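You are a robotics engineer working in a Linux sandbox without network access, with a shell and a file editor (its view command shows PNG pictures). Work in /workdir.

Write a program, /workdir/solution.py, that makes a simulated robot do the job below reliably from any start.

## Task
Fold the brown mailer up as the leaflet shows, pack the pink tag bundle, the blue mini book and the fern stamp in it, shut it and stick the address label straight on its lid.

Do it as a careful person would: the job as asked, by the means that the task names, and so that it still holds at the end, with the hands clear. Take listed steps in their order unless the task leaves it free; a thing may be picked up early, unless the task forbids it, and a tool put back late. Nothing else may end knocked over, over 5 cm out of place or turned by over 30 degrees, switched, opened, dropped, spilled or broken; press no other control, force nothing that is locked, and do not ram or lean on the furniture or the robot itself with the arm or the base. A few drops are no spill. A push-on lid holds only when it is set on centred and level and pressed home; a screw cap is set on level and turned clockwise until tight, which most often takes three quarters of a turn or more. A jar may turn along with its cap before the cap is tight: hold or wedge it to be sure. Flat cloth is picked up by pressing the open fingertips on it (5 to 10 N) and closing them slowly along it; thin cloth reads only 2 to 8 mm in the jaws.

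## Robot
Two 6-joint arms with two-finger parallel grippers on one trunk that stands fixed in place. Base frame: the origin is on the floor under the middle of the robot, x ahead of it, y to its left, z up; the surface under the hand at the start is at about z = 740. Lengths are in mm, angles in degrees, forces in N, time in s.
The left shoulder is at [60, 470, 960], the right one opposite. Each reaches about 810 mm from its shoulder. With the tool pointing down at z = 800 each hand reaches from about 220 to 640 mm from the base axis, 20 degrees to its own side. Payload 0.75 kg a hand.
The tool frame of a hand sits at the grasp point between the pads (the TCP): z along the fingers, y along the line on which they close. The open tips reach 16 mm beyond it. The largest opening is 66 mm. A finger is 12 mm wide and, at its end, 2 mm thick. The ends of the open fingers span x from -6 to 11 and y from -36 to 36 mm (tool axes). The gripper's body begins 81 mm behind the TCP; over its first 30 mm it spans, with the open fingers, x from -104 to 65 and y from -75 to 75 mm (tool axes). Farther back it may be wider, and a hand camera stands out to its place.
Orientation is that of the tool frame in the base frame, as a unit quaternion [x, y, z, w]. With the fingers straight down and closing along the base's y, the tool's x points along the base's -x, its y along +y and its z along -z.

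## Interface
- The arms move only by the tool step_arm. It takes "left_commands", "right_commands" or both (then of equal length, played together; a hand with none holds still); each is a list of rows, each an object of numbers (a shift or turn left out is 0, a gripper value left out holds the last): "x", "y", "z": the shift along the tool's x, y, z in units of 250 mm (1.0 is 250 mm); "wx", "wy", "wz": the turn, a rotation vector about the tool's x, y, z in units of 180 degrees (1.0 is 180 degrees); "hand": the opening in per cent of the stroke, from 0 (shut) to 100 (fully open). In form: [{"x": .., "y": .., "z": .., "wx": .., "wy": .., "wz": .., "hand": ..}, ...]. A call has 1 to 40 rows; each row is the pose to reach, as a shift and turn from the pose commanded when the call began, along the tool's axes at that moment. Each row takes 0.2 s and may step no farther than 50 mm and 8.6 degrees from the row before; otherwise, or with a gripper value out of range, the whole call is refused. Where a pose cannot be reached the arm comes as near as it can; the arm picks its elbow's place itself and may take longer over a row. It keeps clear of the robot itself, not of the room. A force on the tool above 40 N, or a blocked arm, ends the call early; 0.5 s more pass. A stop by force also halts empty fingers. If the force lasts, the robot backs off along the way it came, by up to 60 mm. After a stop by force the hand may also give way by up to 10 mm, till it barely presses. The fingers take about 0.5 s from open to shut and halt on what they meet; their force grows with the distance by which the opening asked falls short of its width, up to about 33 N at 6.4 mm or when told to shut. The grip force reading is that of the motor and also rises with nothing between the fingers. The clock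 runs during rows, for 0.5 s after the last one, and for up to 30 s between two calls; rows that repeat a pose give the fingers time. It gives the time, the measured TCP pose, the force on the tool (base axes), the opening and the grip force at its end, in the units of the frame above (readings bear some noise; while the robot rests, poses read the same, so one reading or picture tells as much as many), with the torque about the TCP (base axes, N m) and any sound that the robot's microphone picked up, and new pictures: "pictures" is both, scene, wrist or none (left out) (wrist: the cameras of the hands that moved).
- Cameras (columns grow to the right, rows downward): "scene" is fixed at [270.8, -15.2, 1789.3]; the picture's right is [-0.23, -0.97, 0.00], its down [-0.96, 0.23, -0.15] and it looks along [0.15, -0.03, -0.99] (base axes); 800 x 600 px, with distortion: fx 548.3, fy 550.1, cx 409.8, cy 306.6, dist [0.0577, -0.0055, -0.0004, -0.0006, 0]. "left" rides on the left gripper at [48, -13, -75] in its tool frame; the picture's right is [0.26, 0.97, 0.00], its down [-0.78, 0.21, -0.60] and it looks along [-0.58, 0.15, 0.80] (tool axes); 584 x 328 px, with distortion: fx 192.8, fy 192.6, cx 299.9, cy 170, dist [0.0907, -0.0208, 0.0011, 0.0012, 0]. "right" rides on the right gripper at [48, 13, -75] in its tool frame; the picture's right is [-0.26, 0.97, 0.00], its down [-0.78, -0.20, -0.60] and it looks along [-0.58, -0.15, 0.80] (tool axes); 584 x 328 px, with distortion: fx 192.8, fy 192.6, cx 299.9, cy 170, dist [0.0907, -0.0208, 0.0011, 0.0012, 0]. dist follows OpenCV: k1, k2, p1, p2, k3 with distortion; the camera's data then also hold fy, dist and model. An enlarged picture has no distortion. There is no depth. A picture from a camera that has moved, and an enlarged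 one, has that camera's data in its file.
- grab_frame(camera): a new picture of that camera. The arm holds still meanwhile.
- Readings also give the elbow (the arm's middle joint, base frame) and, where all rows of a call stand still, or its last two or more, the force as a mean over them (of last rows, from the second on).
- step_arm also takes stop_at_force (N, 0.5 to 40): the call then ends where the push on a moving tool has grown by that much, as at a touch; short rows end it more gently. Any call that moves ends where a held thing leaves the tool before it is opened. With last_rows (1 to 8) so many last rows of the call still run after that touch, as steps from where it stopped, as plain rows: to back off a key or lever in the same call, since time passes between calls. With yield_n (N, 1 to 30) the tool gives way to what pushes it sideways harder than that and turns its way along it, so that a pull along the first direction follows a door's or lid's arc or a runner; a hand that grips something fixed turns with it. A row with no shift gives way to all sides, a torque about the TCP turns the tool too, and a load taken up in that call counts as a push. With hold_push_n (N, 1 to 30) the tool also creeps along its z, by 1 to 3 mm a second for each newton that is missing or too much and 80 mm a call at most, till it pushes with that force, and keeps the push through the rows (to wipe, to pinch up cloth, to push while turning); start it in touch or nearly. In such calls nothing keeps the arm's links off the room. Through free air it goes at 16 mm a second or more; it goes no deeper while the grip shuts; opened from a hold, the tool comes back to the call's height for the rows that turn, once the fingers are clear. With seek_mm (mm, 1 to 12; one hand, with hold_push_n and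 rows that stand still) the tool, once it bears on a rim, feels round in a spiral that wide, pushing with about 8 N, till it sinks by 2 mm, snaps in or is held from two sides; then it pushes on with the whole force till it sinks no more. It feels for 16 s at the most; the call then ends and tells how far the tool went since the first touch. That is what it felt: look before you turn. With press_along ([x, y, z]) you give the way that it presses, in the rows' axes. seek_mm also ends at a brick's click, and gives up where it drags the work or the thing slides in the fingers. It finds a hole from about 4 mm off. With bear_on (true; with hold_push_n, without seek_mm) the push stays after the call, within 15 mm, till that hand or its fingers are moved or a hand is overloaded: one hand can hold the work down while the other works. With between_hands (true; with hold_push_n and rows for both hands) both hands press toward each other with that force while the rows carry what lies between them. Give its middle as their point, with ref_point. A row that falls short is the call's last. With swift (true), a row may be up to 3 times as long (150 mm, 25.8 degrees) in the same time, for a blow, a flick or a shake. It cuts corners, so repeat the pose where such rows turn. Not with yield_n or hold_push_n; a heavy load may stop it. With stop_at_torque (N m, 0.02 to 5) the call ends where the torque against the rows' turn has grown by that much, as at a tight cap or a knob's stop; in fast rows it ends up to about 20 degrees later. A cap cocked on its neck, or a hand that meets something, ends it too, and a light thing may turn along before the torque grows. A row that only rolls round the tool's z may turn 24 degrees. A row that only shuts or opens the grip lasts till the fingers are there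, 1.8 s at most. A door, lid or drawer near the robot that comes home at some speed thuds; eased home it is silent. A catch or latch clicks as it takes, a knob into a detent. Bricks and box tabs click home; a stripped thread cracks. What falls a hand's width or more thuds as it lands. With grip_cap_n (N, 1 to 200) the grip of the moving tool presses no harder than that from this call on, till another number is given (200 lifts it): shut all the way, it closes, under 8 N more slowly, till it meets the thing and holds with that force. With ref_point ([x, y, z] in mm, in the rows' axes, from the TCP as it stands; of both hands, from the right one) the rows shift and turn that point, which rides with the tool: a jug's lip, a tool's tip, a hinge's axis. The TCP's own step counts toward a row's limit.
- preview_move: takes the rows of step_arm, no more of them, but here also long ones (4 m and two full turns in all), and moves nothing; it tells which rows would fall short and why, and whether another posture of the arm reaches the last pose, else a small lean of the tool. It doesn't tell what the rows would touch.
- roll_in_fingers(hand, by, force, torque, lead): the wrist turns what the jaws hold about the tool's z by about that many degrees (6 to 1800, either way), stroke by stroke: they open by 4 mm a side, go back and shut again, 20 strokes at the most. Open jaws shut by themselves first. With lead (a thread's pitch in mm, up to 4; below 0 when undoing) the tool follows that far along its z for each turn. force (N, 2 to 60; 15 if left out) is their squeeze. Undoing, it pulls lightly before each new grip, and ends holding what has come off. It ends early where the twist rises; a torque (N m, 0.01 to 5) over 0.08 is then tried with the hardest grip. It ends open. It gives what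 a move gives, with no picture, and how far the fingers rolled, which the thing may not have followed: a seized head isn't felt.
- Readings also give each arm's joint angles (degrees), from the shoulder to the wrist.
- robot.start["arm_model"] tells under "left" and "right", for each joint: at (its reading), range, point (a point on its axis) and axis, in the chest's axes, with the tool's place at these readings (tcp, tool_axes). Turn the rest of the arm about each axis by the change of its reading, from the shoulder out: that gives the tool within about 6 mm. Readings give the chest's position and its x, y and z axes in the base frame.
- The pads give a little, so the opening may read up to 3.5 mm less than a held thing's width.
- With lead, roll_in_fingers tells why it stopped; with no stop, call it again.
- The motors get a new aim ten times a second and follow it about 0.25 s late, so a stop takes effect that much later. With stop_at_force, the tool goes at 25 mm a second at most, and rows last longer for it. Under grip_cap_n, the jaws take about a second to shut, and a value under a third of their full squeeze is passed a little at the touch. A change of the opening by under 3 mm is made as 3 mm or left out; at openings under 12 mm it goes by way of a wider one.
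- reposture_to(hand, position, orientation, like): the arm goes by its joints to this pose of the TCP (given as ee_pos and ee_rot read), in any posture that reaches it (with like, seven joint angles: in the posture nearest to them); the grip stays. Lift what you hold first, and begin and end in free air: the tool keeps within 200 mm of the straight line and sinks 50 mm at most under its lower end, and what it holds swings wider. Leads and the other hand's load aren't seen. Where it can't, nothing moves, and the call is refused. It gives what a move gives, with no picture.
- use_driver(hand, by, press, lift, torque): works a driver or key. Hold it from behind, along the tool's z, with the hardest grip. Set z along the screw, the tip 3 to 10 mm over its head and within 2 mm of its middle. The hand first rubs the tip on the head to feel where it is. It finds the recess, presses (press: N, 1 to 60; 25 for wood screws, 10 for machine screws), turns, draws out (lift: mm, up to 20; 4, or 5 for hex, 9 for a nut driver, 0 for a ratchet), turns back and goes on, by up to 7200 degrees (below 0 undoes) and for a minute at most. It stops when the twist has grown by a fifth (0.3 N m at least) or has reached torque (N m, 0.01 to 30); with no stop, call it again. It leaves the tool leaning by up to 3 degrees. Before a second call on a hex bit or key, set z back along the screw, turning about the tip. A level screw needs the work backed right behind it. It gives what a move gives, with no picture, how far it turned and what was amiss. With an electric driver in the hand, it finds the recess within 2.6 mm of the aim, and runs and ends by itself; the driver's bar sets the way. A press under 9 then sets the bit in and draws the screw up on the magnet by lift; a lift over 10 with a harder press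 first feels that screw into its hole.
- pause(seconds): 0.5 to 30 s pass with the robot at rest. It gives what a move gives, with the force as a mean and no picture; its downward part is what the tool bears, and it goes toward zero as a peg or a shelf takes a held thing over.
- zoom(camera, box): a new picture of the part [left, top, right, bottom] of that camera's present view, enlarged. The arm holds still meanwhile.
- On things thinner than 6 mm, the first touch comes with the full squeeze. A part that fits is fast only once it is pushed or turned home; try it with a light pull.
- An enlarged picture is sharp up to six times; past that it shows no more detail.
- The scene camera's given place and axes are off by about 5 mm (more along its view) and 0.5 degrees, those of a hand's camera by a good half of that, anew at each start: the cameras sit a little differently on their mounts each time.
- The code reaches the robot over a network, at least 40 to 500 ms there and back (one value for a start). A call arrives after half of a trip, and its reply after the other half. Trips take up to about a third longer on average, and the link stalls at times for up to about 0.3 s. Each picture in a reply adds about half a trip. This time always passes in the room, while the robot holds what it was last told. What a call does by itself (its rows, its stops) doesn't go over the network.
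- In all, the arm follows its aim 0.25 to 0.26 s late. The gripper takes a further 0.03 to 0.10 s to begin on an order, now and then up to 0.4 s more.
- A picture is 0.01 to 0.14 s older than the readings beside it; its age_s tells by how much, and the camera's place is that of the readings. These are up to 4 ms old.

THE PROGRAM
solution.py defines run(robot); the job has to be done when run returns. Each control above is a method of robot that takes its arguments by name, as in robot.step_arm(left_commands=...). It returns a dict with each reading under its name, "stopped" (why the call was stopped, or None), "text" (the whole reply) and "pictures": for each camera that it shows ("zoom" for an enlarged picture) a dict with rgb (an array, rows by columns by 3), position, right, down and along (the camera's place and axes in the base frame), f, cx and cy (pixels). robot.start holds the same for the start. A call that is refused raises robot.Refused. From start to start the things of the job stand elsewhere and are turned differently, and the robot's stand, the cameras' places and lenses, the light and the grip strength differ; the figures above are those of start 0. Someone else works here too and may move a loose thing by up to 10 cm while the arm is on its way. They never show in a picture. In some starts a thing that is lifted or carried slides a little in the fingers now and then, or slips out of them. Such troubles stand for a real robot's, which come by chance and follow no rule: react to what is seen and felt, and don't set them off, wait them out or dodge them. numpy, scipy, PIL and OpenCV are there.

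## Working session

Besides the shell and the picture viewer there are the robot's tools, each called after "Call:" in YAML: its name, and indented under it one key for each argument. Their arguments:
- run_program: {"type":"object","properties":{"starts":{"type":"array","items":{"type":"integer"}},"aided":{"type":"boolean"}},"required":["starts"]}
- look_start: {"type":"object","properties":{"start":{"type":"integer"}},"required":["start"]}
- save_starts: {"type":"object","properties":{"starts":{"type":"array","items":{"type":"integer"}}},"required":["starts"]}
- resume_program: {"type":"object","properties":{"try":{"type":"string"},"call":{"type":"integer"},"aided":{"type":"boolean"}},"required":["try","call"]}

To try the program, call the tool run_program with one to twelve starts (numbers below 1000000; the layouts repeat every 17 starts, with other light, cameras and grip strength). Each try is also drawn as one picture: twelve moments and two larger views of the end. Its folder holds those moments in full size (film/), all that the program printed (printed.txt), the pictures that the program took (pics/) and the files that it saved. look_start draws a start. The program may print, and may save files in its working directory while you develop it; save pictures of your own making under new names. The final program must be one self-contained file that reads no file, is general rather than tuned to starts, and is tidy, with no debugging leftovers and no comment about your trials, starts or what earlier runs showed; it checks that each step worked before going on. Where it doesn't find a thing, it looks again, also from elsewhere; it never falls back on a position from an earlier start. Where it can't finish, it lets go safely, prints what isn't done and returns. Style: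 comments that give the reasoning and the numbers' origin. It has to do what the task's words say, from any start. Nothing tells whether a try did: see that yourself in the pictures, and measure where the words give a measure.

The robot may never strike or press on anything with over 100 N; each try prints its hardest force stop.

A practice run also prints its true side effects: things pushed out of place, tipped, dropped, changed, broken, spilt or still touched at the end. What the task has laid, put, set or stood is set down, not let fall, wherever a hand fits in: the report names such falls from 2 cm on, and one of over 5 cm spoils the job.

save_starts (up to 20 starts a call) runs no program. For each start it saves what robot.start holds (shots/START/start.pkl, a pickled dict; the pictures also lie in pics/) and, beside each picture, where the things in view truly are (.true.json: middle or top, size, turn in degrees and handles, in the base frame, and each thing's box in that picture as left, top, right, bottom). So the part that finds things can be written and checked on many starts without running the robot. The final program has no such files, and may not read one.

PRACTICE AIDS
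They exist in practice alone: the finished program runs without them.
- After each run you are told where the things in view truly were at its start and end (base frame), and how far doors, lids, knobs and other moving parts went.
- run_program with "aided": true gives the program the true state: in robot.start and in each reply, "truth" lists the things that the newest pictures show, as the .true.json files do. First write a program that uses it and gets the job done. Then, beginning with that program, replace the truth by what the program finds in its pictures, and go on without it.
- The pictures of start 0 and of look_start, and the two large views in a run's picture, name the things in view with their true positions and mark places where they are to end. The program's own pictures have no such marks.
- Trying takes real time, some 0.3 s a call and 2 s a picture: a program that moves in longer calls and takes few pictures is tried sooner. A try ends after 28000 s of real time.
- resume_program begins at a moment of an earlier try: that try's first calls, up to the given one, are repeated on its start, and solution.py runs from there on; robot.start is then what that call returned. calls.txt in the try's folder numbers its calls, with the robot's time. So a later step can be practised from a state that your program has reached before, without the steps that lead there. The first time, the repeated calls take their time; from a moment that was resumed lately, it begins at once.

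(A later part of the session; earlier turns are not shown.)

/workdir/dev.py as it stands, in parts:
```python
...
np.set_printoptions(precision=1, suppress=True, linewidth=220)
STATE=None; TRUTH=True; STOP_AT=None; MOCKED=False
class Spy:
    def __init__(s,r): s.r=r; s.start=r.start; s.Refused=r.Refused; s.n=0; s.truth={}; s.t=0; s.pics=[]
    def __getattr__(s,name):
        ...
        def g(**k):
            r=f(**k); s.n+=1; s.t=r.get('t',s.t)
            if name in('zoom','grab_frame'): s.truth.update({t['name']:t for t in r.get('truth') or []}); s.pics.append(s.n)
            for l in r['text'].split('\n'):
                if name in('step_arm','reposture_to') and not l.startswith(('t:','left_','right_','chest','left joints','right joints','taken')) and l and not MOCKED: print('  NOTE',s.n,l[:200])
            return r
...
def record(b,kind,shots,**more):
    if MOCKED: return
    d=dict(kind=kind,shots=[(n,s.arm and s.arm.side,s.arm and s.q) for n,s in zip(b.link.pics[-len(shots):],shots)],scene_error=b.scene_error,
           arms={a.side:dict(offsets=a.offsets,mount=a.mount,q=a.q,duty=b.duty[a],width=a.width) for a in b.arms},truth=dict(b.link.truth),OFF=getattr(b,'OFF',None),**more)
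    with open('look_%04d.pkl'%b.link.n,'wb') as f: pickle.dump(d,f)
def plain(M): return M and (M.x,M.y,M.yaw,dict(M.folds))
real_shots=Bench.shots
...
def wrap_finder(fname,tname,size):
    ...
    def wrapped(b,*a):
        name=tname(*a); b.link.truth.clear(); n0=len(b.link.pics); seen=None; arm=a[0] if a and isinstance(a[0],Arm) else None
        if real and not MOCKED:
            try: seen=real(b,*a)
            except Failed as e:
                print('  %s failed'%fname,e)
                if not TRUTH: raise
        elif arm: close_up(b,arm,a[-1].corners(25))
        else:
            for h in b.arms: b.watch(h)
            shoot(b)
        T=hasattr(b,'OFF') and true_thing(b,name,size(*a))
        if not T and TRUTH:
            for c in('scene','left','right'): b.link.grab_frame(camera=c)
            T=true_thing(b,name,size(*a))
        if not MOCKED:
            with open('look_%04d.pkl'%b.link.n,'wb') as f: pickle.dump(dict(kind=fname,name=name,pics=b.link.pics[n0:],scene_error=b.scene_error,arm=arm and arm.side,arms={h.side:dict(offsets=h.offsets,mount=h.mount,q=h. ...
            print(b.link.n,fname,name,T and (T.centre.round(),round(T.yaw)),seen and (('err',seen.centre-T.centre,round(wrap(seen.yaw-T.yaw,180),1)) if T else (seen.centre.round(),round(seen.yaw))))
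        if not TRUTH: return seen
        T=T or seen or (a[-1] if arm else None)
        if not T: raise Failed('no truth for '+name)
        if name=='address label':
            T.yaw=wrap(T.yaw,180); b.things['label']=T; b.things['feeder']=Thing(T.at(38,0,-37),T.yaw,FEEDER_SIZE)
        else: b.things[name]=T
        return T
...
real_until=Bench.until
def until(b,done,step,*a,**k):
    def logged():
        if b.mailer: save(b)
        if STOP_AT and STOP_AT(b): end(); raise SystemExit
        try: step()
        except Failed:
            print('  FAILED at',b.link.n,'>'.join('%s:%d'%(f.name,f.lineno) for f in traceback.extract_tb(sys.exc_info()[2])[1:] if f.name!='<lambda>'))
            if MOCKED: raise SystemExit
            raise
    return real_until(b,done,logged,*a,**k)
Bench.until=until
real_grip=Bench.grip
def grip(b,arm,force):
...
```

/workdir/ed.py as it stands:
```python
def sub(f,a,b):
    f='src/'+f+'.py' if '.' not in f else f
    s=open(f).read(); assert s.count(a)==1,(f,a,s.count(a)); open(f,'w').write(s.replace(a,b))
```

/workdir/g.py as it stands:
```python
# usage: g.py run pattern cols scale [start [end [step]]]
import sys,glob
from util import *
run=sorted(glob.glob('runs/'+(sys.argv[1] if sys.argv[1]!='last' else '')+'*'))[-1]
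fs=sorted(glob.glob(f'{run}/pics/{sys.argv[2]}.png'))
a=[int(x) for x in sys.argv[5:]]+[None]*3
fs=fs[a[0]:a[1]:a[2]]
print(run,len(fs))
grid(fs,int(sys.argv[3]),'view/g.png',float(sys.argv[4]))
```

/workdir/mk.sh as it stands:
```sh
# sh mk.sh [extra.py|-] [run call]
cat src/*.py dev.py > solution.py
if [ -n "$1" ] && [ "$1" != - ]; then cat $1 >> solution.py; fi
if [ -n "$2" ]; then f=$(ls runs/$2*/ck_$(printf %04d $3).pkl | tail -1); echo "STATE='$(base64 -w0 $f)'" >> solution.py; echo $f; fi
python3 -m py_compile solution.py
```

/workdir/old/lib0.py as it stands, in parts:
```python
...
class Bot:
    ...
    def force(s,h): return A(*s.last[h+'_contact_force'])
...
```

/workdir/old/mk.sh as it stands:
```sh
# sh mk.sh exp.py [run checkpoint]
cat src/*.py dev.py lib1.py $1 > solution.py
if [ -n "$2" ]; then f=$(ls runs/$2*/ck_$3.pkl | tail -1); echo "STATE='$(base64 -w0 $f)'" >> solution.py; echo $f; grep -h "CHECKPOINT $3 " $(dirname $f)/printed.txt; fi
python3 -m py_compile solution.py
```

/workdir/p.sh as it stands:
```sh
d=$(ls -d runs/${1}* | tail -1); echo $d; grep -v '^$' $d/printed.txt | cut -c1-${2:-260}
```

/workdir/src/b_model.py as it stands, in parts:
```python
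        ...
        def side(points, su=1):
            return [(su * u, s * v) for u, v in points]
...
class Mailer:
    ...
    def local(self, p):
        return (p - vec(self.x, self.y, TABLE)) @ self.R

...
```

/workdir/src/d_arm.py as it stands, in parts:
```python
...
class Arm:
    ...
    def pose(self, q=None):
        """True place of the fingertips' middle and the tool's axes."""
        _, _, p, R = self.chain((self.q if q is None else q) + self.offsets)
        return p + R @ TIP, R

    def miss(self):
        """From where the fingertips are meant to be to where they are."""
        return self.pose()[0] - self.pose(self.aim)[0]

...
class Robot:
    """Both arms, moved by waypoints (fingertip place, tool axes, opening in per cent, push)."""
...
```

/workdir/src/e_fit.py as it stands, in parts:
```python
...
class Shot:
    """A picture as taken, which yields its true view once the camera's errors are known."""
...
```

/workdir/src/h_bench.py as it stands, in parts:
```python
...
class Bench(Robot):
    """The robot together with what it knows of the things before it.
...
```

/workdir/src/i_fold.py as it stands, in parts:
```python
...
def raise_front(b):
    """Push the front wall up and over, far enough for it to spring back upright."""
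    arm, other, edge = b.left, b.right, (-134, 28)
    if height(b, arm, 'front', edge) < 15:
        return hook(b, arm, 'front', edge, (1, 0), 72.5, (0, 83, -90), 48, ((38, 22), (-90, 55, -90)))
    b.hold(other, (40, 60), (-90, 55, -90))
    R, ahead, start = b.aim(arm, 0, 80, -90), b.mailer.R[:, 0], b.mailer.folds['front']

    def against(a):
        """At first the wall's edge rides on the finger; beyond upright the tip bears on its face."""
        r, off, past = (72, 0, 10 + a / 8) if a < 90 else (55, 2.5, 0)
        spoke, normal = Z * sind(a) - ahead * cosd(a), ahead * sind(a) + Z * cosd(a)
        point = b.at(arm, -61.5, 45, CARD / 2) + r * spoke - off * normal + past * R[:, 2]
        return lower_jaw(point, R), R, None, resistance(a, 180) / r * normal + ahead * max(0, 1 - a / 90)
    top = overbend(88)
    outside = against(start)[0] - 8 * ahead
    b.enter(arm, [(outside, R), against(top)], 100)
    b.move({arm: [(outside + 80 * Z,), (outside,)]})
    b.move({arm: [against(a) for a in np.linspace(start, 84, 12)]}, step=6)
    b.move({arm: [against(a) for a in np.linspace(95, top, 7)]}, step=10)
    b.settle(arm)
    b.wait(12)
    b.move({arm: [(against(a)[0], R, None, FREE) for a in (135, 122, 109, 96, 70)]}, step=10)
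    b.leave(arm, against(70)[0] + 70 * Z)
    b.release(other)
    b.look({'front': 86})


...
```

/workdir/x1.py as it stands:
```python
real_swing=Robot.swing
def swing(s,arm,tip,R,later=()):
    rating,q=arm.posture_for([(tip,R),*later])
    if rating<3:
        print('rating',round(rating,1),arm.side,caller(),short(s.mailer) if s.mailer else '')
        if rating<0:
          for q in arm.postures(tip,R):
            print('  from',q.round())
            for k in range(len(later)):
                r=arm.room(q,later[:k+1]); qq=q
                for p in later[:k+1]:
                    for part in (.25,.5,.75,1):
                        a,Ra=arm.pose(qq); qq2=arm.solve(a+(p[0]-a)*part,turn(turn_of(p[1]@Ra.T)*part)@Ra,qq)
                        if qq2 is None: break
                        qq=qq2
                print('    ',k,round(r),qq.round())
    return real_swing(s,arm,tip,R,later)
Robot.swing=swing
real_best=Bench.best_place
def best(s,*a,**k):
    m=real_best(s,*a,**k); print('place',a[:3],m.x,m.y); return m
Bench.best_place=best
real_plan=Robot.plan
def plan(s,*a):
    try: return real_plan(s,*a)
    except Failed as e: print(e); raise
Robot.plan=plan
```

View /workdir/runs/048_start11/film.png

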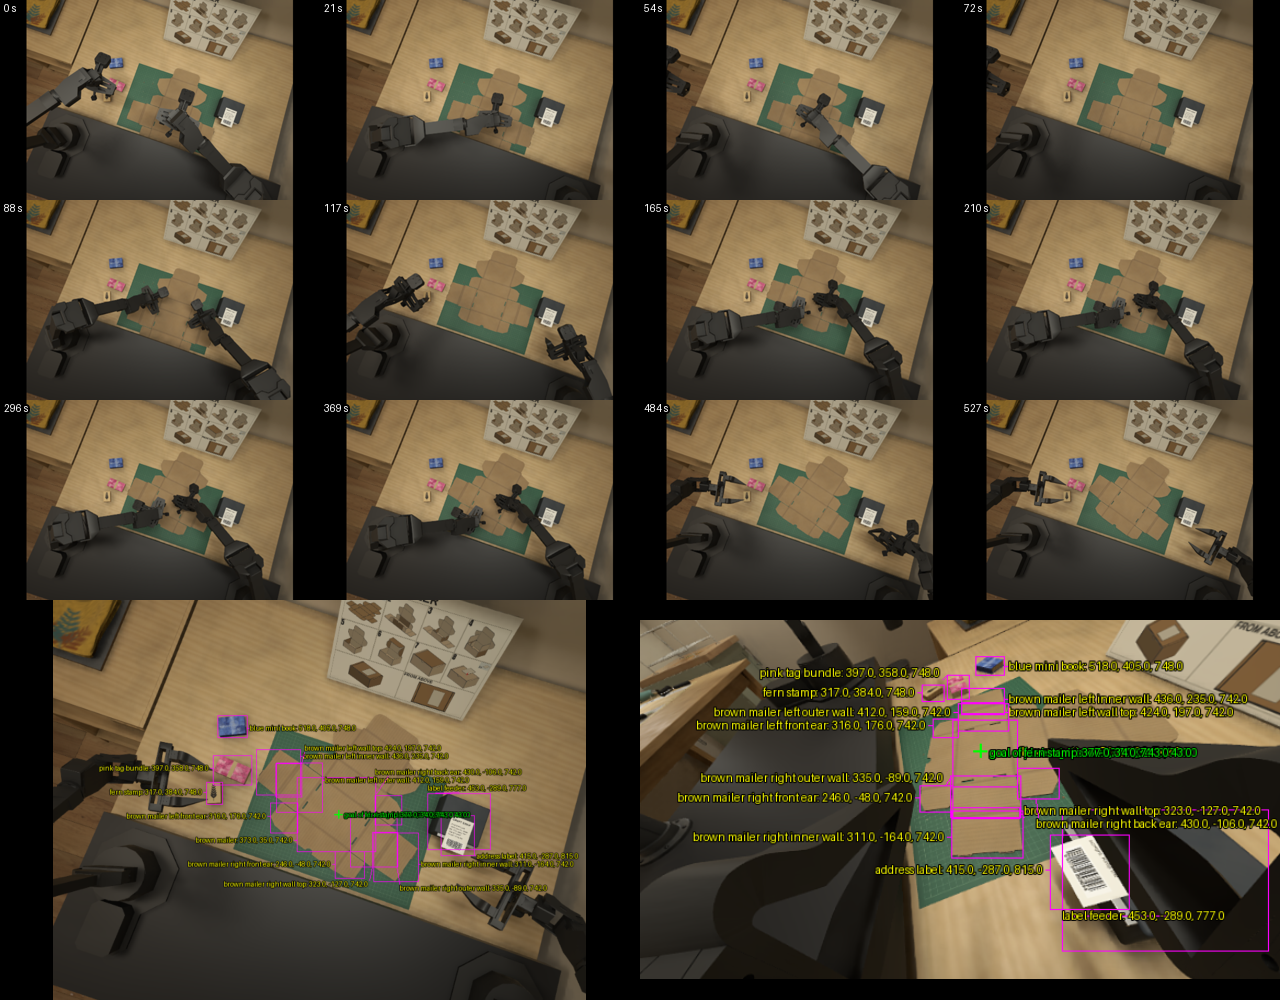

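```bash
cd /workdir && python3 - <<'E'
from ed import sub
sub('i_fold','((38, 22), (-90, 55, -90))','((38, -28), (-90, 55, -90))')
sub('dev.py','''real_grip=Bench.grip''','''real_move=Robot.move
def move(b,paths,*a,**k):
    try: return real_move(b,paths,*a,**k)
    finally:
        if not MOCKED and b.mailer:
            f=sys._getframe(1)
            with open('trace.txt','a') as o: o.write('%d %s:%d '%(b.link.n,f.f_code.co_name,f.f_lineno)+' | '.join('%s tip %s miss %s F %s w %.1f'%(h.side[0],b.mailer.local(h.pose()[0]).round(),h.miss()@b.mailer.R,(h.force@b.mailer.R).round(),h.width) for h in paths)+'\\n')
Robot.move=move
real_grip=Bench.grip''')
sub('dev.py','''    return real_until(b,done,logged,*a,**k)''','''    if a and CAP: a=(min(a[0],CAP),)
    return real_until(b,done,logged,*a,**k)''')
sub('dev.py','MOCKED=False','MOCKED=False; CAP=6')
E
sh mk.sh x1.py && (python3 mock.py 9 6 > /tmp/a.txt & python3 mock.py 11 1 > /tmp/b.txt; wait); cat /tmp/a.txt /tmp/b.txt | grep -v '^$\|The mailer is folded\|^place' | grep 'front\|^start' | cut -c1-170; sh mk.sh; python3 g.py 048_start11 '1[0-3]*' 3 0.7
```

```text
start 9 t 1099 calls 518
start 6 t 1113 calls 531
start 11 t 1111 calls 531
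start 1 t 1117 calls 532
runs/048_start11 7
```

View /workdir/view/g.png

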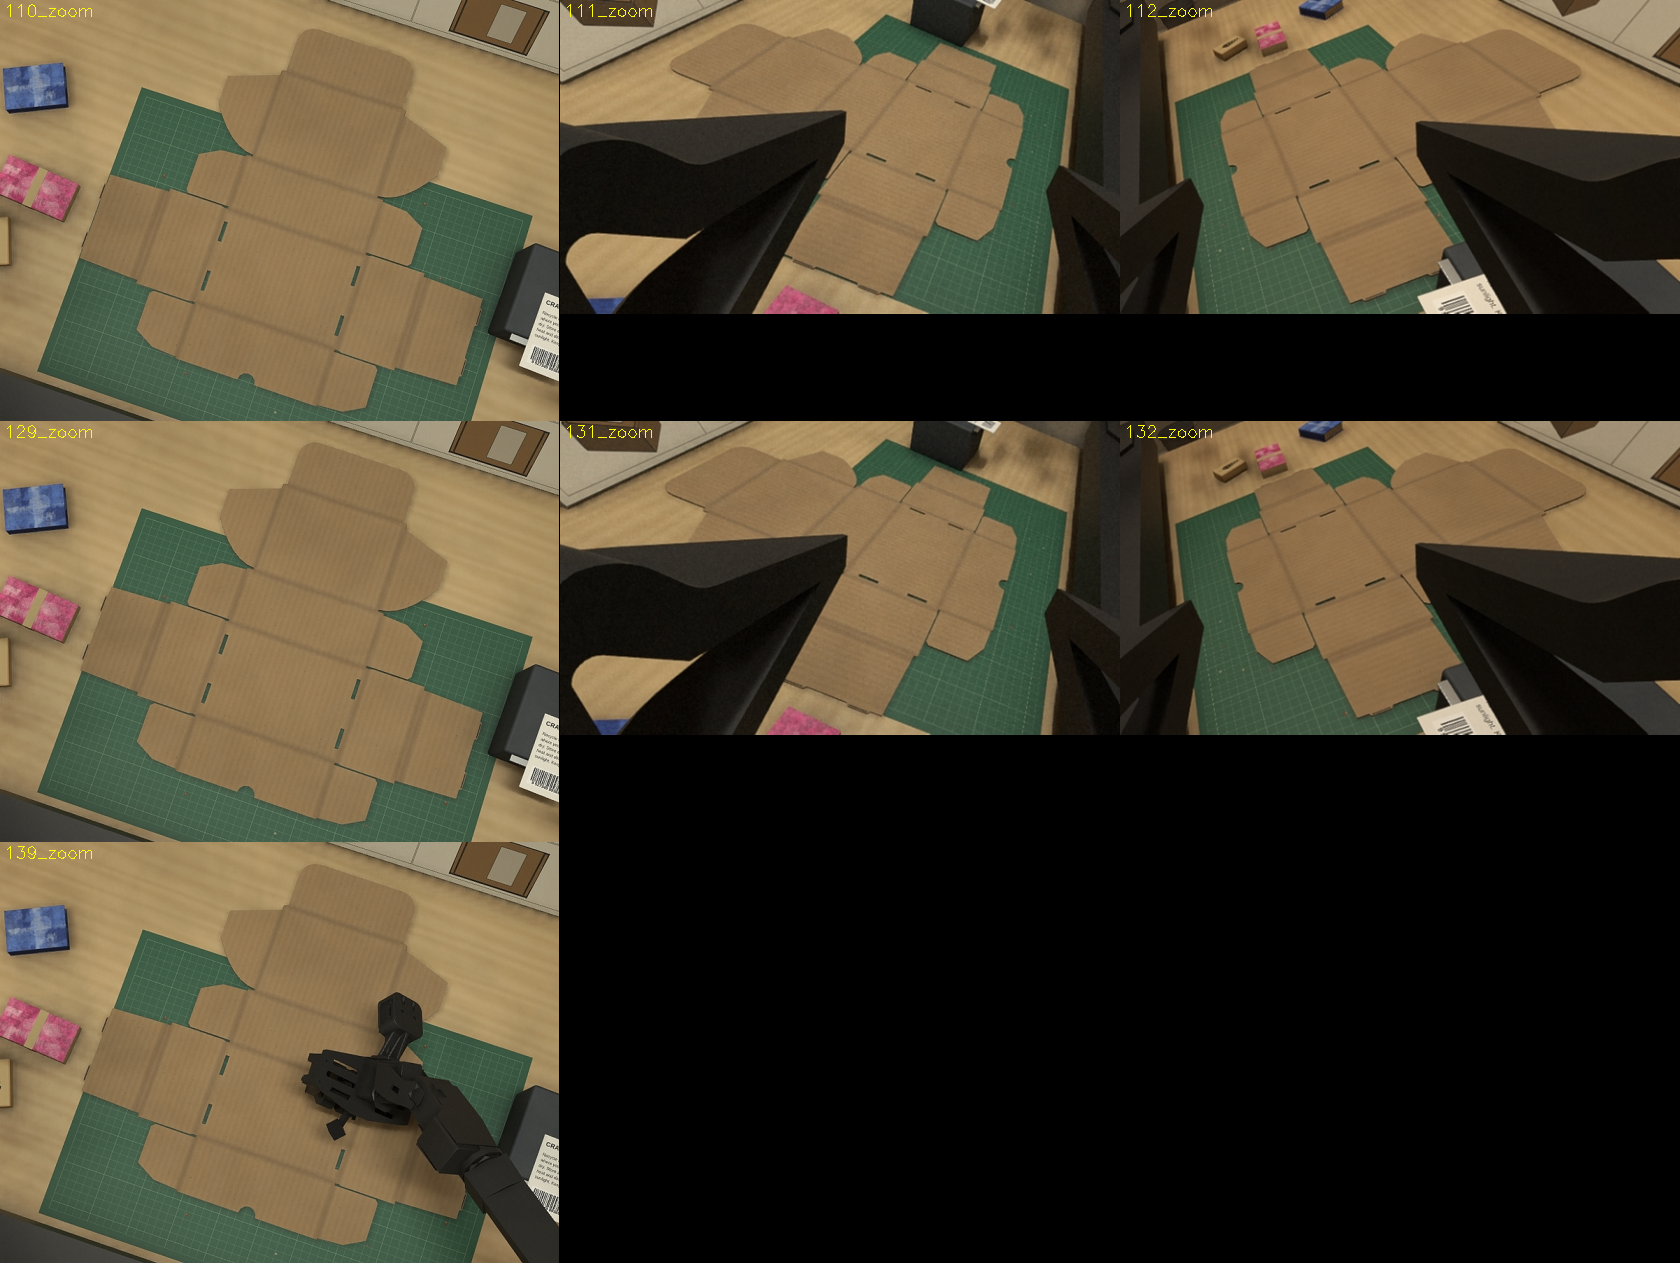

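```bash
cd /workdir && python3 - <<'E'
from ed import sub
sub('dev.py',"s.pics.append(s.n)\n","""s.pics.append(s.n)
            for p in r.get('pictures',{}).values(): p['idx']=s.count; s.count+=1
""")
sub('dev.py',"s.t=0; s.pics=[]","s.t=0; s.pics=[]; s.count=0; s.all=[]")
sub('dev.py',"shots=[(n,s.arm and s.arm.side,s.arm and s.q) for n,s in zip(b.link.pics[-len(shots):],shots)]","shots=[(s.idx,s.arm and s.arm.side,s.arm and s.q) for s in shots]")
sub('dev.py',"def plain(M)","""real_shot=Shot.__init__; TAKEN=[]
def shot_init(s,picture,arm=None):
    real_shot(s,picture,arm); s.idx=picture.get('idx'); TAKEN.append((s.idx,arm and arm.side,arm and arm.q))
Shot.__init__=shot_init
def plain(M)""")
sub('dev.py',"n0=len(b.link.pics); seen=None","n0=len(TAKEN); seen=None")
sub('dev.py',"pics=b.link.pics[n0:]","shots=TAKEN[n0:]")
E
sh mk.sh && python3 mock.py 11 | tail -2
```

```text
start 11 t 1111 calls 531
```

Call:
run_program:
  starts: [0,4,9,11]
  aided: true

```text
start 0: the program ran to its end; ended at 716 s after 412 calls; force stops 0; side effects: none; picture: runs/049_start0/film.png
truly, at the start (base frame, mm): brown mailer middle [313.0, -26.0, 741.0], turned -113.0 degrees; pink tag bundle middle [476.0, 286.0, 748.0], turned -85.0 degrees; brown mailer inside top [317.0, -27.0, 743.0], turned -113.0 degrees; blue mini book middle [567.0, 329.0, 748.0], turned -153.0 degrees; fern stamp middle [393.0, 274.0, 748.0], turned 42.0 degrees; address label middle [495.0, -374.0, 815.0], turned -71.0 degrees; brown mailer left inner wall middle [394.0, 167.0, 741.0], turned to 0.0 degrees (shut 90.0, open 0.0); brown mailer left wall top middle [379.0, 131.0, 741.0], turned to 0.0 degrees (shut 90.0, open 0.0); brown mailer right back ear middle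 [357.0, -172.0, 741.0], turned to 0.0 degrees (shut 90.0, open 0.0); brown mailer right outer wall middle [263.0, -146.0, 741.0], turned to 0.0 degrees (shut 90.0, open 0.0); brown mailer back wall middle [404.0, -64.0, 741.0], turned to -0.0 degrees (shut 90.0, open 0.0); brown mailer right wall top middle [248.0, -182.0, 741.0], turned to 0.0 degrees (shut 90.0, open 0.0); brown mailer left outer wall middle [363.0, 94.0, 741.0], turned to 0.0 degrees (shut 90.0, open 0.0); brown mailer right inner wall middle [233.0, -219.0, 741.0], turned to 0.0 degrees (shut 90.0, open 0.0); brown mailer right lid wing middle [451.0, -202.0, 741.0], turned to 0.0 degrees (shut 90.0, open 0.0); brown mailer right front ear middle [179.0, -97.0, 741.0], turned to -0.0 degrees (shut 90.0, open 0.0)
truly, at the end (base frame, mm): brown mailer middle [286.0, -15.0, 742.0], turned -102.0 degrees; pink tag bundle middle [476.0, 286.0, 748.0], turned -85.0 degrees; brown mailer inside top [290.0, -16.0, 743.0], turned -102.0 degrees; blue mini book middle [567.0, 329.0, 748.0], turned -153.0 degrees; fern stamp middle [393.0, 274.0, 748.0], turned 42.0 degrees; address label middle [495.0, -374.0, 815.0], turned -71.0 degrees; brown mailer right lid wing middle [364.0, -145.0, 868.0], turned to 0.0 degrees (shut 90.0, open 0.0); brown mailer left inner wall middle [331.0, 189.0, 742.0], turned to 0.0 degrees (shut 90.0, open 0.0); brown mailer left lid wing middle [409.0, 69.0, 868.0], turned to 4.5 degrees (shut 90.0, open 0.0); brown mailer right inner wall middle [241.0, -220.0, 742.0], turned to 0.0 degrees (shut 90.0, open 0.0); brown mailer right back ear middle [333.0, -146.0, 774.0], turned to -3.9 degrees (shut 90.0, open 0.0); brown mailer left wall top middle [323.0, 150.0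, 742.0], turned to 1.0 degrees (shut 90.0, open 0.0); brown mailer left front ear middle [245.0, 114.0, 776.0], turned to -1.0 degrees (shut 90.0, open 0.0); brown mailer right wall top middle [250.0, -181.0, 742.0], turned to -0.1 degrees (shut 90.0, open 0.0); brown mailer left outer wall middle [314.0, 111.0, 741.0], turned to -0.0 degrees (shut 90.0, open 0.0); label feeder middle [531.0, -362.0, 777.0], turned -71.0 degrees
truly, parts that move: brown mailer left inner wall turns from 90 (shut) to 0 (open) degrees: 0 at the start, 0 to 0 on the way, 0 at the end; brown mailer left wall top turns from 90 (shut) to 0 (open) degrees: 0 at the start, 0 to 1.1 on the way, 1 at the end; brown mailer right back ear turns from 90 (shut) to 0 (open) degrees: 0 at the start, -5.5 to 0 on the way, -3.9 at the end; brown mailer right outer wall turns from 90 (shut) to 0 (open) degrees: 0 at the start, -3.1 to 0.2 on the way, 0 at the end; brown mailer back wall turns from 90 (shut) to 0 (open) degrees: -0 at the start, -0 to 143.4 on the way, 83 at the end; brown mailer right wall top turns from 90 (shut) to 0 (open) degrees: 0 at the start, -0.1 to 1.4 on the way, -0.1 at the end; brown mailer left outer wall turns from 90 (shut) to 0 (open) degrees: 0 at the start, 0 to 2.2 on the way, -0 at the end; brown mailer right inner wall turns from 90 (shut) to 0 (open) degrees: 0 at the start, 0 to 2 on the way, 0 at the end

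start 4: the program ran to its end; ended at 1268 s after 632 calls; force stops 0; side effects: none; picture: runs/049_start4/film.png
truly, at the start (base frame, mm): brown mailer middle [301.0, -63.0, 741.0], turned -77.0 degrees; pink tag bundle middle [423.0, 306.0, 748.0], turned -69.0 degrees; brown mailer inside top [305.0, -62.0, 743.0], turned -77.0 degrees; blue mini book middle [547.0, 287.0, 748.0], turned 21.0 degrees; fern stamp middle [307.0, 278.0, 748.0], turned -53.0 degrees; address label middle [362.0, -446.0, 815.0], turned -112.0 degrees; brown mailer left back ear middle [368.0, 74.0, 741.0], turned to 0.0 degrees (shut 90.0, open 0.0); brown mailer left lid wing middle [465.0, 88.0, 741.0], turned to 0.0 degrees (shut 90.0, open 0.0); brown mailer left inner wall middle [253.0, 141.0, 741.0], turned to 0.0 degrees (shut 90.0, open 0.0); brown mailer back wall middle [397.0, -40.0, 741.0], turned to -0.0 degrees (shut 90.0, open 0.0); brown mailer left wall top middle [262.0, 103.0, 741.0], turned to 0.0 degrees (shut 90.0, open 0.0); brown mailer right outer wall middle [331.0, -189.0, 741.0], turned to 0.0 degrees (shut 90.0, open 0.0); brown mailer right back ear middle [422.0, -155.0, 741.0], turned to 0.0 degrees (shut 90.0, open 0.0); brown mailer left outer wall middle [271.0, 64.0, 741.0], turned to 0.0 degrees (shut 90.0, open 0.0); brown mailer right wall top middle [340.0, -228.0, 741.0], turned to 0.0 degrees (shut 90.0, open 0.0); brown mailer front wall middle [206.0, -85.0, 741.0], turned to 0.0 degrees (shut 90.0, open 0.0)
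truly, at the end (base frame, mm): brown mailer middle [311.0, -20.0, 741.0], turned -90.0 degrees; pink tag bundle middle [423.0, 306.0, 748.0], turned -69.0 degrees; brown mailer inside top [315.0, -20.0, 743.0], turned -90.0 degrees; blue mini book middle [547.0, 287.0, 748.0], turned 21.0 degrees; fern stamp middle [307.0, 279.0, 748.0], turned -53.0 degrees; address label middle [362.0, -446.0, 815.0], turned -112.0 degrees; brown mailer left inner wall middle [310.0, 145.0, 832.0], turned to 6.1 degrees (shut 90.0, open 0.0); brown mailer right lid wing middle [405.0, -129.0, 870.0], turned to -0.9 degrees (shut 90.0, open 0.0); brown mailer left wall top middle [310.0, 124.0, 799.0], turned to 4.7 degrees (shut 90.0, open 0.0); brown mailer left lid wing middle [404.0, 90.0, 871.0], turned to -0.4 degrees (shut 90.0, open 0.0); brown mailer right inner wall middle [312.0, -229.0, 743.0], turned to 0.3 degrees (shut 90.0, open 0.0); label feeder middle [398.0, -460.0, 777.0], turned -112.0 degrees; brown mailer right wall top middle [311.0, -190.0, 742.0], turned to 0.2 degrees (shut 90.0, open 0.0); brown mailer left outer wall middle [310.0, 98.0, 769.0], turned to 48.2 degrees (shut 90.0, open 0.0); brown mailer left back ear middle [353.0, 74.0, 782.0], turned to 83.1 degrees (shut 90.0, open 0.0); brown mailer right back ear middle [354.0, -112.0, 782.0], turned to 85.5 degrees (shut 90.0, open 0.0)
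truly, parts that move: brown mailer left back ear turns from 90 (shut) to 0 (open) degrees: 0 at the start, -14.9 to 139.6 on the way, 83.1 at the end; brown mailer left lid wing turns from 90 (shut) to 0 (open) degrees: 0 at the start, -6.6 to 30.2 on the way, -0.4 at the end; brown mailer left inner wall turns from 90 (shut) to 0 (open) degrees: 0 at the start, -0.3 to 18.1 on the way, 6.1 at the end; brown mailer back wall turns from 90 (shut) to 0 (open) degrees: -0 at the start, -0 to 143.2 on the way, 76.2 at the end; brown mailer left wall top turns from 90 (shut) to 0 (open) degrees: 0 at the start, -0.5 to 15.7 on the way, 4.7 at the end; brown mailer right outer wall turns from 90 (shut) to 0 (open) degrees: 0 at the start, -2.4 to 3.3 on the way, 0.6 at the end; brown mailer right back ear turns from 90 (shut) to 0 (open) degrees: 0 at the start, -1 to 144.6 on the way, 85.5 at the end; brown mailer left outer wall turns from 90 (shut) to 0 (open) degrees: 0 at the start, 0 to 89.1 on the way, 48.2 at the end

start 9: the program ran to its end; ended at 520 s after 249 calls; force stops 0; side effects: none; picture: runs/049_start9/film.png
truly, at the start (base frame, mm): brown mailer middle [366.0, -118.0, 741.0], turned -114.0 degrees; pink tag bundle middle [452.0, 308.0, 748.0], turned 137.0 degrees; brown mailer inside top [369.0, -120.0, 743.0], turned -114.0 degrees; blue mini book middle [579.0, 289.0, 748.0], turned 81.0 degrees; fern stamp middle [362.0, 216.0, 748.0], turned 84.0 degrees; address label middle [424.0, -454.0, 815.0], turned -60.0 degrees; brown mailer left inner wall middle [450.0, 73.0, 741.0], turned to 0.0 degrees (shut 90.0, open 0.0); brown mailer left wall top middle [434.0, 37.0, 741.0], turned to 0.0 degrees (shut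 90.0, open 0.0); brown mailer left front ear middle [324.0, 28.0, 741.0], turned to -0.0 degrees (shut 90.0, open 0.0); brown mailer left outer wall middle [418.0, 1.0, 741.0], turned to 0.0 degrees (shut 90.0, open 0.0); brown mailer front wall middle [276.0, -79.0, 741.0], turned to 0.0 degrees (shut 90.0, open 0.0); brown mailer left back ear middle [501.0, -50.0, 741.0], turned to 0.0 degrees (shut 90.0, open 0.0); brown mailer right front ear middle [230.0, -187.0, 741.0], turned to -0.0 degrees (shut 90.0, open 0.0); brown mailer right outer wall middle [313.0, -237.0, 741.0], turned to 0.0 degrees (shut 90.0, open 0.0); brown mailer right wall top middle [297.0, -274.0, 741.0], turned to 0.0 degrees (shut 90.0, open 0.0); brown mailer back wall middle [455.0, -158.0, 741.0], turned to -0.0 degrees (shut 90.0, open 0.0)
truly, at the end (base frame, mm): brown mailer middle [392.0, -82.0, 741.0], turned -90.0 degrees; pink tag bundle middle [452.0, 308.0, 748.0], turned 137.0 degrees; brown mailer inside top [396.0, -82.0, 743.0], turned -90.0 degrees; blue mini book middle [579.0, 289.0, 748.0], turned 81.0 degrees; fern stamp middle [362.0, 216.0, 748.0], turned 84.0 degrees; address label middle [424.0, -454.0, 815.0], turned -60.0 degrees; label feeder middle [457.0, -435.0, 777.0], turned -60.0 degrees; brown mailer right inner wall middle [391.0, -291.0, 742.0], turned to 0.0 degrees (shut 90.0, open 0.0); brown mailer right wall top middle [391.0, -251.0, 742.0], turned to 0.0 degrees (shut 90.0, open 0.0); brown mailer right front ear middle [297.0, -199.0, 754.0], turned to 0.0 degrees (shut 90.0, open 0.0); brown mailer left inner wall middle [392.0, 128.0, 742.0], turned to -0.0 degrees (shut 90.0, open 0.0); brown mailer right outer wall middle [392.0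, -212.0, 742.0], turned to 0.0 degrees (shut 90.0, open 0.0); brown mailer left wall top middle [392.0, 88.0, 742.0], turned to -0.0 degrees (shut 90.0, open 0.0); brown mailer left front ear middle [298.0, 36.0, 754.0], turned to 0.0 degrees (shut 90.0, open 0.0); brown mailer left outer wall middle [392.0, 48.0, 742.0], turned to 0.0 degrees (shut 90.0, open 0.0); brown mailer right back ear middle [488.0, -199.0, 742.0], turned to 0.0 degrees (shut 90.0, open 0.0)
truly, parts that move: brown mailer left inner wall turns from 90 (shut) to 0 (open) degrees: 0 at the start, 0 to 0 on the way, -0 at the end; brown mailer left wall top turns from 90 (shut) to 0 (open) degrees: 0 at the start, 0 to 0 on the way, -0 at the end; brown mailer left front ear turns from 90 (shut) to 0 (open) degrees: -0 at the start, -0 to -0 on the way, 0 at the end; brown mailer left outer wall turns from 90 (shut) to 0 (open) degrees: 0 at the start, 0 to 0 on the way, 0 at the end; brown mailer front wall turns from 90 (shut) to 0 (open) degrees: 0 at the start, 0 to 47.8 on the way, 21 at the end; brown mailer left back ear turns from 90 (shut) to 0 (open) degrees: 0 at the start, 0 to 0 on the way, 0 at the end; brown mailer right front ear turns from 90 (shut) to 0 (open) degrees: -0 at the start, -0 to -0 on the way, 0 at the end; brown mailer right outer wall turns from 90 (shut) to 0 (open) degrees: 0 at the start, 0 to 0 on the way, 0 at the end

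start 11: the program ran to its end; ended at 1021 s after 567 calls; force stops 0; side effects: none; picture: runs/049_start11/film.png
truly, at the start (base frame, mm): brown mailer middle [289.0, -8.0, 741.0], turned -91.0 degrees; pink tag bundle middle [397.0, 358.0, 748.0], turned -95.0 degrees; brown mailer inside top [293.0, -8.0, 743.0], turned -91.0 degrees; blue mini book middle [518.0, 405.0, 748.0], turned 115.0 degrees; fern stamp middle [317.0, 384.0, 748.0], turned 22.0 degrees; address label middle [415.0, -287.0, 815.0], turned -93.0 degrees; brown mailer left inner wall middle [291.0, 202.0, 741.0], turned to 0.0 degrees (shut 90.0, open 0.0); brown mailer left wall top middle [290.0, 162.0, 741.0], turned to 0.0 degrees (shut 90.0, open 0.0); brown mailer front wall middle [191.0, -7.0, 741.0], turned to 0.0 degrees (shut 90.0, open 0.0); brown mailer back wall middle [387.0, -9.0, 741.0], turned to -0.0 degrees (shut 90.0, open 0.0); brown mailer right outer wall middle [287.0, -138.0, 741.0], turned to 0.0 degrees (shut 90.0, open 0.0); brown mailer left outer wall middle [290.0, 122.0, 741.0], turned to 0.0 degrees (shut 90.0, open 0.0); brown mailer right front ear middle [191.0, -124.0, 741.0], turned to -0.0 degrees (shut 90.0, open 0.0); brown mailer right back ear middle [384.0, -126.0, 741.0], turned to 0.0 degrees (shut 90.0, open 0.0); brown mailer left front ear middle [193.0, 111.0, 741.0], turned to -0.0 degrees (shut 90.0, open 0.0); brown mailer left back ear middle [386.0, 109.0, 741.0], turned to 0.0 degrees (shut 90.0, open 0.0)
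truly, at the end (base frame, mm): brown mailer middle [320.0, 65.0, 741.0], turned -91.0 degrees; pink tag bundle middle [397.0, 358.0, 748.0], turned -95.0 degrees; brown mailer inside top [324.0, 65.0, 743.0], turned -91.0 degrees; blue mini book middle [518.0, 405.0, 748.0], turned 115.0 degrees; fern stamp middle [317.0, 384.0, 748.0], turned 22.0 degrees; address label middle [415.0, -287.0, 815.0], turned -93.0 degrees; brown mailer left inner wall middle [322.0, 227.0, 834.0], turned to 2.8 degrees (shut 90.0, open 0.0); brown mailer left lid wing middle [397.0, 174.0, 874.0], turned to 0.9 degrees (shut 90.0, open 0.0); brown mailer left wall top middle [321.0, 209.0, 800.0], turned to 10.9 degrees (shut 90.0, open 0.0); label feeder middle [453.0, -289.0, 777.0], turned -93.0 degrees; brown mailer right lid wing middle [396.0, -45.0, 874.0], turned to -1.0 degrees (shut 90.0, open 0.0); brown mailer right inner wall middle [318.0, -144.0, 742.0], turned to 0.0 degrees (shut 90.0, open 0.0); brown mailer left outer wall middle [321.0, 183.0, 769.0], turned to 48.9 degrees (shut 90.0, open 0.0); brown mailer left front ear middle [282.0, 159.0, 780.0], turned to 83.1 degrees (shut 90.0, open 0.0); brown mailer left back ear middle [358.0, 157.0, 779.0], turned to 85.3 degrees (shut 90.0, open 0.0); brown mailer right wall top middle [318.0, -104.0, 742.0], turned to 0.1 degrees (shut 90.0, open 0.0)
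truly, parts that move: brown mailer left inner wall turns from 90 (shut) to 0 (open) degrees: 0 at the start, -0.1 to 15.1 on the way, 2.8 at the end; brown mailer left wall top turns from 90 (shut) to 0 (open) degrees: 0 at the start, 0 to 27.6 on the way, 10.9 at the end; brown mailer front wall turns from 90 (shut) to 0 (open) degrees: 0 at the start, 0 to 140.4 on the way, 82.2 at the end; brown mailer back wall turns from 90 (shut) to 0 (open) degrees: -0 at the start, -0 to 148 on the way, 84.3 at the end; brown mailer right outer wall turns from 90 (shut) to 0 (open) degrees: 0 at the start, -4.2 to 3.2 on the way, 0.4 at the end; brown mailer left outer wall turns from 90 (shut) to 0 (open) degrees: 0 at the start, 0 to 90.3 on the way, 48.9 at the end; brown mailer right front ear turns from 90 (shut) to 0 (open) degrees: -0 at the start, -11.2 to 144.4 on the way, 85.9 at the end; brown mailer right back ear turns from 90 (shut) to 0 (open) degrees: 0 at the start, -13.5 to 128.7 on the way, 76.1 at the end
```

```bash
cd /workdir; for k in 0 9 4 11; do sh p.sh 049_start$k 150 | grep -v 'find_\|moved<'; done
```

```text
runs/049_start0
survey  @317,-25,-23.1 [ 3.5  0.8 -0.1] [ 0.   0.1  0.1  0.6 -1.6 -1.7] [-1.3 -0.2  0.   3.7 -0.   2.2]
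95 118s slide<fold_box:  @390,-15,-5.1
111 145s slide<fold_box:  @397,-20,-1.1
135 191s hook<raise_front<fold_box:  @394,-20,-1.1
161 239s hook<raise_front<fold_box:  @392,-21,-1.1
184 284s hook<raise_front<fold_box: F=2 @389,-20,-2.1
208 330s hook<raise_front<fold_box: F=21 @390,-19,-2.1
232 386s raise_front<fold_box: F=81 @394,-18,-5.1
248 415s slide<fold_box: F=80 @335,-11,-0.1
264 441s slide<fold_box: F=81 @324,-12,-0.1
290 485s hook<raise_back<fold_box: F=80 wL=10? @321,-5,-0.1
327 572s raise_back<fold_box: F=81 B=82 BeL=-3 wL=4 BeR=-3 @284,-0,-13.1
  NOTE 330 right hand out of reach, approached as far as the arm can: row 12 (row 12: the arm would meet the robot's body; short by 21.0 mm and 0.0 de
344 602s slide<fold_box: F=78 B=75 BeL=-3 wL=4 BeR=-4 @289,-15,-13.1
  NOTE 347 right hand out of reach, approached as far as the arm can: row 13 (row 13: the arm would meet the robot's body; short by 14.0 mm and 1.0 de
  NOTE 348 right hand out of reach, approached as far as the arm can: row 1 (row 1: the arm would meet the robot's body; short by 11.0 mm and 1.0 degr
  NOTE 351 right hand out of reach, approached as far as the arm can: row 4 (row 4: the arm would meet the robot's body; short by 4.0 mm and 0.0 degre
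360 629s slide<fold_box: F=79 B=72 BeL=-3 wL=4 BeR=-4 @290,-11,-13.1
  NOTE 363 right hand out of reach, approached as far as the arm can: row 13 (row 13: the arm would meet the robot's body; short by 16.0 mm and 1.0 de
  NOTE 364 right hand out of reach, approached as far as the arm can: row 1 (row 1: the arm would meet the robot's body; short by 6.0 mm and 1.0 degre
  NOTE 367 right hand out of reach, approached as far as the arm can: row 3 (row 3: the arm would meet the robot's body; short by 3.0 mm and 0.0 degre
377 657s slide<fold_box: F=79 B=72 BeL=-3 wL=4 BeR=-4 @290,-11,-13.1
  NOTE 380 right hand out of reach, approached as far as the arm can: row 13 (row 13: the arm would meet the robot's body; short by 15.0 mm and 1.0 de
  NOTE 381 right hand out of reach, approached as far as the arm can: row 1 (row 1: the arm would meet the robot's body; short by 8.0 mm and 1.0 degre
  NOTE 384 right hand out of reach, approached as far as the arm can: row 4 (row 4: the arm would meet the robot's body; short by 4.0 mm and 0.0 degre
394 685s slide<fold_box: F=81 B=73 lid=-3 BeL=-3? wL=4 BeR=-4 @290,-16,-12.1
  NOTE 397 right hand out of reach, approached as far as the arm can: row 13 (row 13: the arm would meet the robot's body; short by 16.0 mm and 1.0 de
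  NOTE 398 right hand out of reach, approached as far as the arm can: row 1 (row 1: the arm would meet the robot's body; short by 7.0 mm and 1.0 degre
  NOTE 401 right hand out of reach, approached as far as the arm can: row 3 (row 3: the arm would meet the robot's body; short by 3.0 mm and 0.0 degre
  NOTE 402 right hand out of reach, approached as far as the arm can: row 1 (row 1: the arm would meet the robot's body; short by 7.0 mm and 1.0 degre
412 715s slide<fold_box: F=82 B=73 lid=-3 BeL=-3? wL=4 BeR=-4 @290,-14,-12.1
Stopped: no progress. Not done: folding the mailer, packing the pink tag bundle, packing the blue mini book, packing the fern stamp, shutting the mail
runs/049_start9
survey  @357,-118,-23.8 [-8.6  0.2  0.2] [ 0.7  0.   0.2 -1.6  1.7 -3.3] [ 1.3  0.3 -0.3 -3.   2.1 -3.7]
94 152s slide<fold_box:  @397,-80,-3.8
110 185s slide<fold_box:  @398,-81,-0.8
130 237s hook<raise_front<fold_box:  @394,-82,0.2
152 291s hook<raise_front<fold_box:  @393,-82,-0.8
177 349s hook<raise_front<fold_box:  @391,-82,-0.8
203 407s hook<raise_front<fold_box:  @390,-82,-0.8
224 460s hook<raise_front<fold_box: F=4 @385,-81,0.2
249 517s hook<raise_front<fold_box: F=21 @383,-82,0.2
Stopped: no progress. Not done: folding the mailer, packing the pink tag bundle, packing the blue mini book, packing the fern stamp, shutting the mail
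runs/049_start4
survey  @298,-64,12.3 [-2.7 -1.4 -0.7] [ 1.6  0.3 -0.5 -2.  -1.   0.6] [-2.3 -0.2  0.2  4.4  2.5 -0.9]
91 120s slide<fold_box:  @388,-25,3.3
107 148s slide<fold_box:  @396,-17,0.3
132 197s hook<raise_front<fold_box:  @394,-19,1.3
156 245s hook<raise_front<fold_box:  @392,-20,1.3
181 294s hook<raise_front<fold_box:  @392,-20,0.3
206 344s hook<raise_front<fold_box: F=11 @384,-21,1.3
231 403s raise_front<fold_box: F=80 @390,-19,-2.7
248 434s slide<fold_box: F=80 @333,-22,0.3
265 462s slide<fold_box: F=80 @323,-22,0.3
291 508s hook<raise_back<fold_box: F=80 wL=10? @319,-15,0.3
328 603s raise_back<fold_box: F=81 B=83 wL=6 @279,-11,-14.7
  NOTE 331 right hand out of reach, approached as far as the arm can: row 10 (row 10: the arm would meet the robot's body; short by 3.0 mm and 0.0 deg
344 639s slide<fold_box: F=79 B=74 lid=-2 wL=6 @315,-25,-3.7
358 670s slide<fold_box: F=79 B=74 lid=-3 wL=6 @322,-21,0.3
375 703s nudge_ear<fold_ear<fold_box: F=79 B=72 BeL=61 wL=6? @322,-21,0.3
391 753s fold_ear<fold_box: F=79 B=83 BeL=83 wL=6? @321,-20,0.3
411 809s fold_ear<fold_box: F=81 B=83 FeL=85 BeL=83? wL=6? @318,-16,0.3
431 849s nudge_ear<fold_ear<fold_box: F=81 B=74 FeL=85 BeL=83 BeR=61 @316,-17,-0.7
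450 901s fold_ear<fold_box: F=81 B=83 FeL=85 BeL=83 BeR=86 @316,-17,-0.7
463 950s fold_ear<fold_box: F=81 B=83 FeL=85 BeL=83 FeR=86 BeR=86? @317,-18,-0.7
480 989s slide<fold_box: F=81 B=81 lid=-2 FeL=85? BeL=83? FeR=86 BeR=86 @323,-63,1.3
504 1033s hook<build_side<fold_box: F=83 B=80 FeL=85? BeL=83? FeR=86 BeR=86 @321,-56,0.3
530 1079s hook<build_side<fold_box: F=81 B=79 lid=-2 FeL=85? BeL=83? oL=2 FeR=86 BeR=86 @319,-46,0.3
556 1125s hook<build_side<fold_box: F=81 B=79 lid=-3 FeL=85? BeL=83? oL=2 FeR=86 BeR=86 @314,-39,0.3
582 1172s hook<build_side<fold_box: F=82 B=77 FeL=85? BeL=83? oL=2 FeR=86 BeR=86 @313,-33,-0.7
605 1215s hook<build_side<fold_box: F=82 B=77 lid=-2 FeL=85 BeL=83 oL=3 tL=3 iL=2 FeR=86? BeR=86? @310,-23,-0.7
631 1261s curl_strip<build_side<fold_box: F=80 B=76 FeL=85 BeL=83 oL=50? tL=5? iL=20? FeR=85 BeR=86 @309,-22,-0.7
Stopped: no progress. Not done: folding the mailer, packing the pink tag bundle, packing the blue mini book, packing the fern stamp, shutting the mail
runs/049_start11
survey  @287,-7,-0.8 [-2.   1.3  0.2] [ 1.5  0.4 -0.4 -3.4  0.  -0.9] [-0.1  0.   0.3  0.2 -0.   2.4]
92 109s slide<fold_box:  @387,34,0.2
111 138s slide<fold_box:  @398,39,-0.8
136 184s hook<raise_front<fold_box: F=14 @396,38,0.2
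159 239s raise_front<fold_box: F=83 @399,40,-1.8
178 271s slide<fold_box: F=82 @335,24,-1.8
193 295s slide<fold_box: F=83 @323,24,0.2
220 340s hook<raise_back<fold_box: F=83 wL=10? @319,31,0.2
258 425s raise_back<fold_box: F=83 B=87 wL=7 BeR=-13 @289,34,-18.8
  NOTE 261 right hand out of reach, approached as far as the arm can: row 13 (row 13: the arm would meet the robot's body; short by 21.0 mm and 0.0 de
276 456s slide<fold_box: F=83 B=79 lid=-2 wL=7 BeR=-13 @293,51,-12.8
  NOTE 280 right hand out of reach, approached as far as the arm can: row 3 (row 3: the arm would meet the robot's body; short by 3.0 mm and 0.0 degre
290 481s slide<fold_box: F=83 B=76 BeL=-13 wL=7 BeR=-13 @293,57,-11.8
304 507s slide<fold_box: F=83 B=75 BeL=-13 wL=7 BeR=-13? @313,54,-2.8
320 532s slide<fold_box: F=83 B=76 BeL=-13 wL=7 BeR=-13? @322,56,-0.8
337 564s nudge_ear<fold_ear<fold_box: F=82 B=74 BeL=61 wL=7? BeR=-13 @321,55,-0.8
359 616s fold_ear<fold_box: F=82 B=87 lid=-2 BeL=85 wL=7? BeR=-13 @322,56,-0.8
378 669s fold_ear<fold_box: F=83 B=87 lid=-2 FeL=83 BeL=85? wL=7? BeR=-13 @320,57,-0.8
395 705s nudge_ear<fold_ear<fold_box: F=83 B=78 lid=-2 FeL=83 BeL=85 wL=3 BeR=62 @319,57,-0.8
414 753s fold_ear<fold_box: F=83 B=86 lid=-2 FeL=83 BeL=85 BeR=76 @318,56,-0.8
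431 804s fold_ear<fold_box: F=84 B=86 lid=-2 FeL=83 BeL=85 FeR=86 BeR=76? @319,56,-0.8
454 849s hook<build_side<fold_box: F=85 B=85 lid=-2 FeL=83 BeL=85 tL=9 FeR=86? BeR=76? @318,62,-0.8
481 892s curl_strip<build_side<fold_box: F=82 B=84 lid=-2 FeL=83 BeL=85 oL=50? tL=5? iL=20? FeR=86 BeR=76 @318,66,-0.8
  FAILED at 483 build_side:1287>roll_strip:1258>move:1727>move:493>plan:486
the left hand cannot reach [309. 138. 813.]; letting go and looking again
497 916s fold_box: F=83 B=86 lid=-4 FeL=83 BeL=85 oL=49 tL=11 iL=3 FeR=86? BeR=76? @318,66,-0.8
  FAILED at 507 build_side:1287>roll_strip:1258>move:1727>move:493>plan:486
the left hand cannot reach [309. 138. 813.]; letting go and looking again
521 951s fold_box: F=83 B=86 lid=-4 FeL=83 BeL=85 oL=49 tL=11 iL=3 FeR=86? BeR=76? @318,66,-0.8
  FAILED at 529 build_side:1287>roll_strip:1258>move:1727>move:493>plan:486
the left hand cannot reach [309. 139. 813.]; letting go and looking again
543 984s fold_box: F=83 B=85 lid=-3 FeL=83 BeL=85 oL=49 tL=11 iL=3 FeR=86? BeR=76? @318,67,-0.8
  FAILED at 553 build_side:1287>roll_strip:1258>move:1727>move:493>plan:486
the left hand cannot reach [309. 139. 813.]; letting go and looking again
567 1020s fold_box: F=83 B=86 lid=-5 FeL=83 BeL=85 oL=49 tL=11 iL=3 FeR=86? BeR=76? @318,66,-0.8
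Stopped: the left hand cannot reach [309. 139. 813.]. Not done: folding the mailer, packing the pink tag bundle, packing the blue mini book, packing t
```

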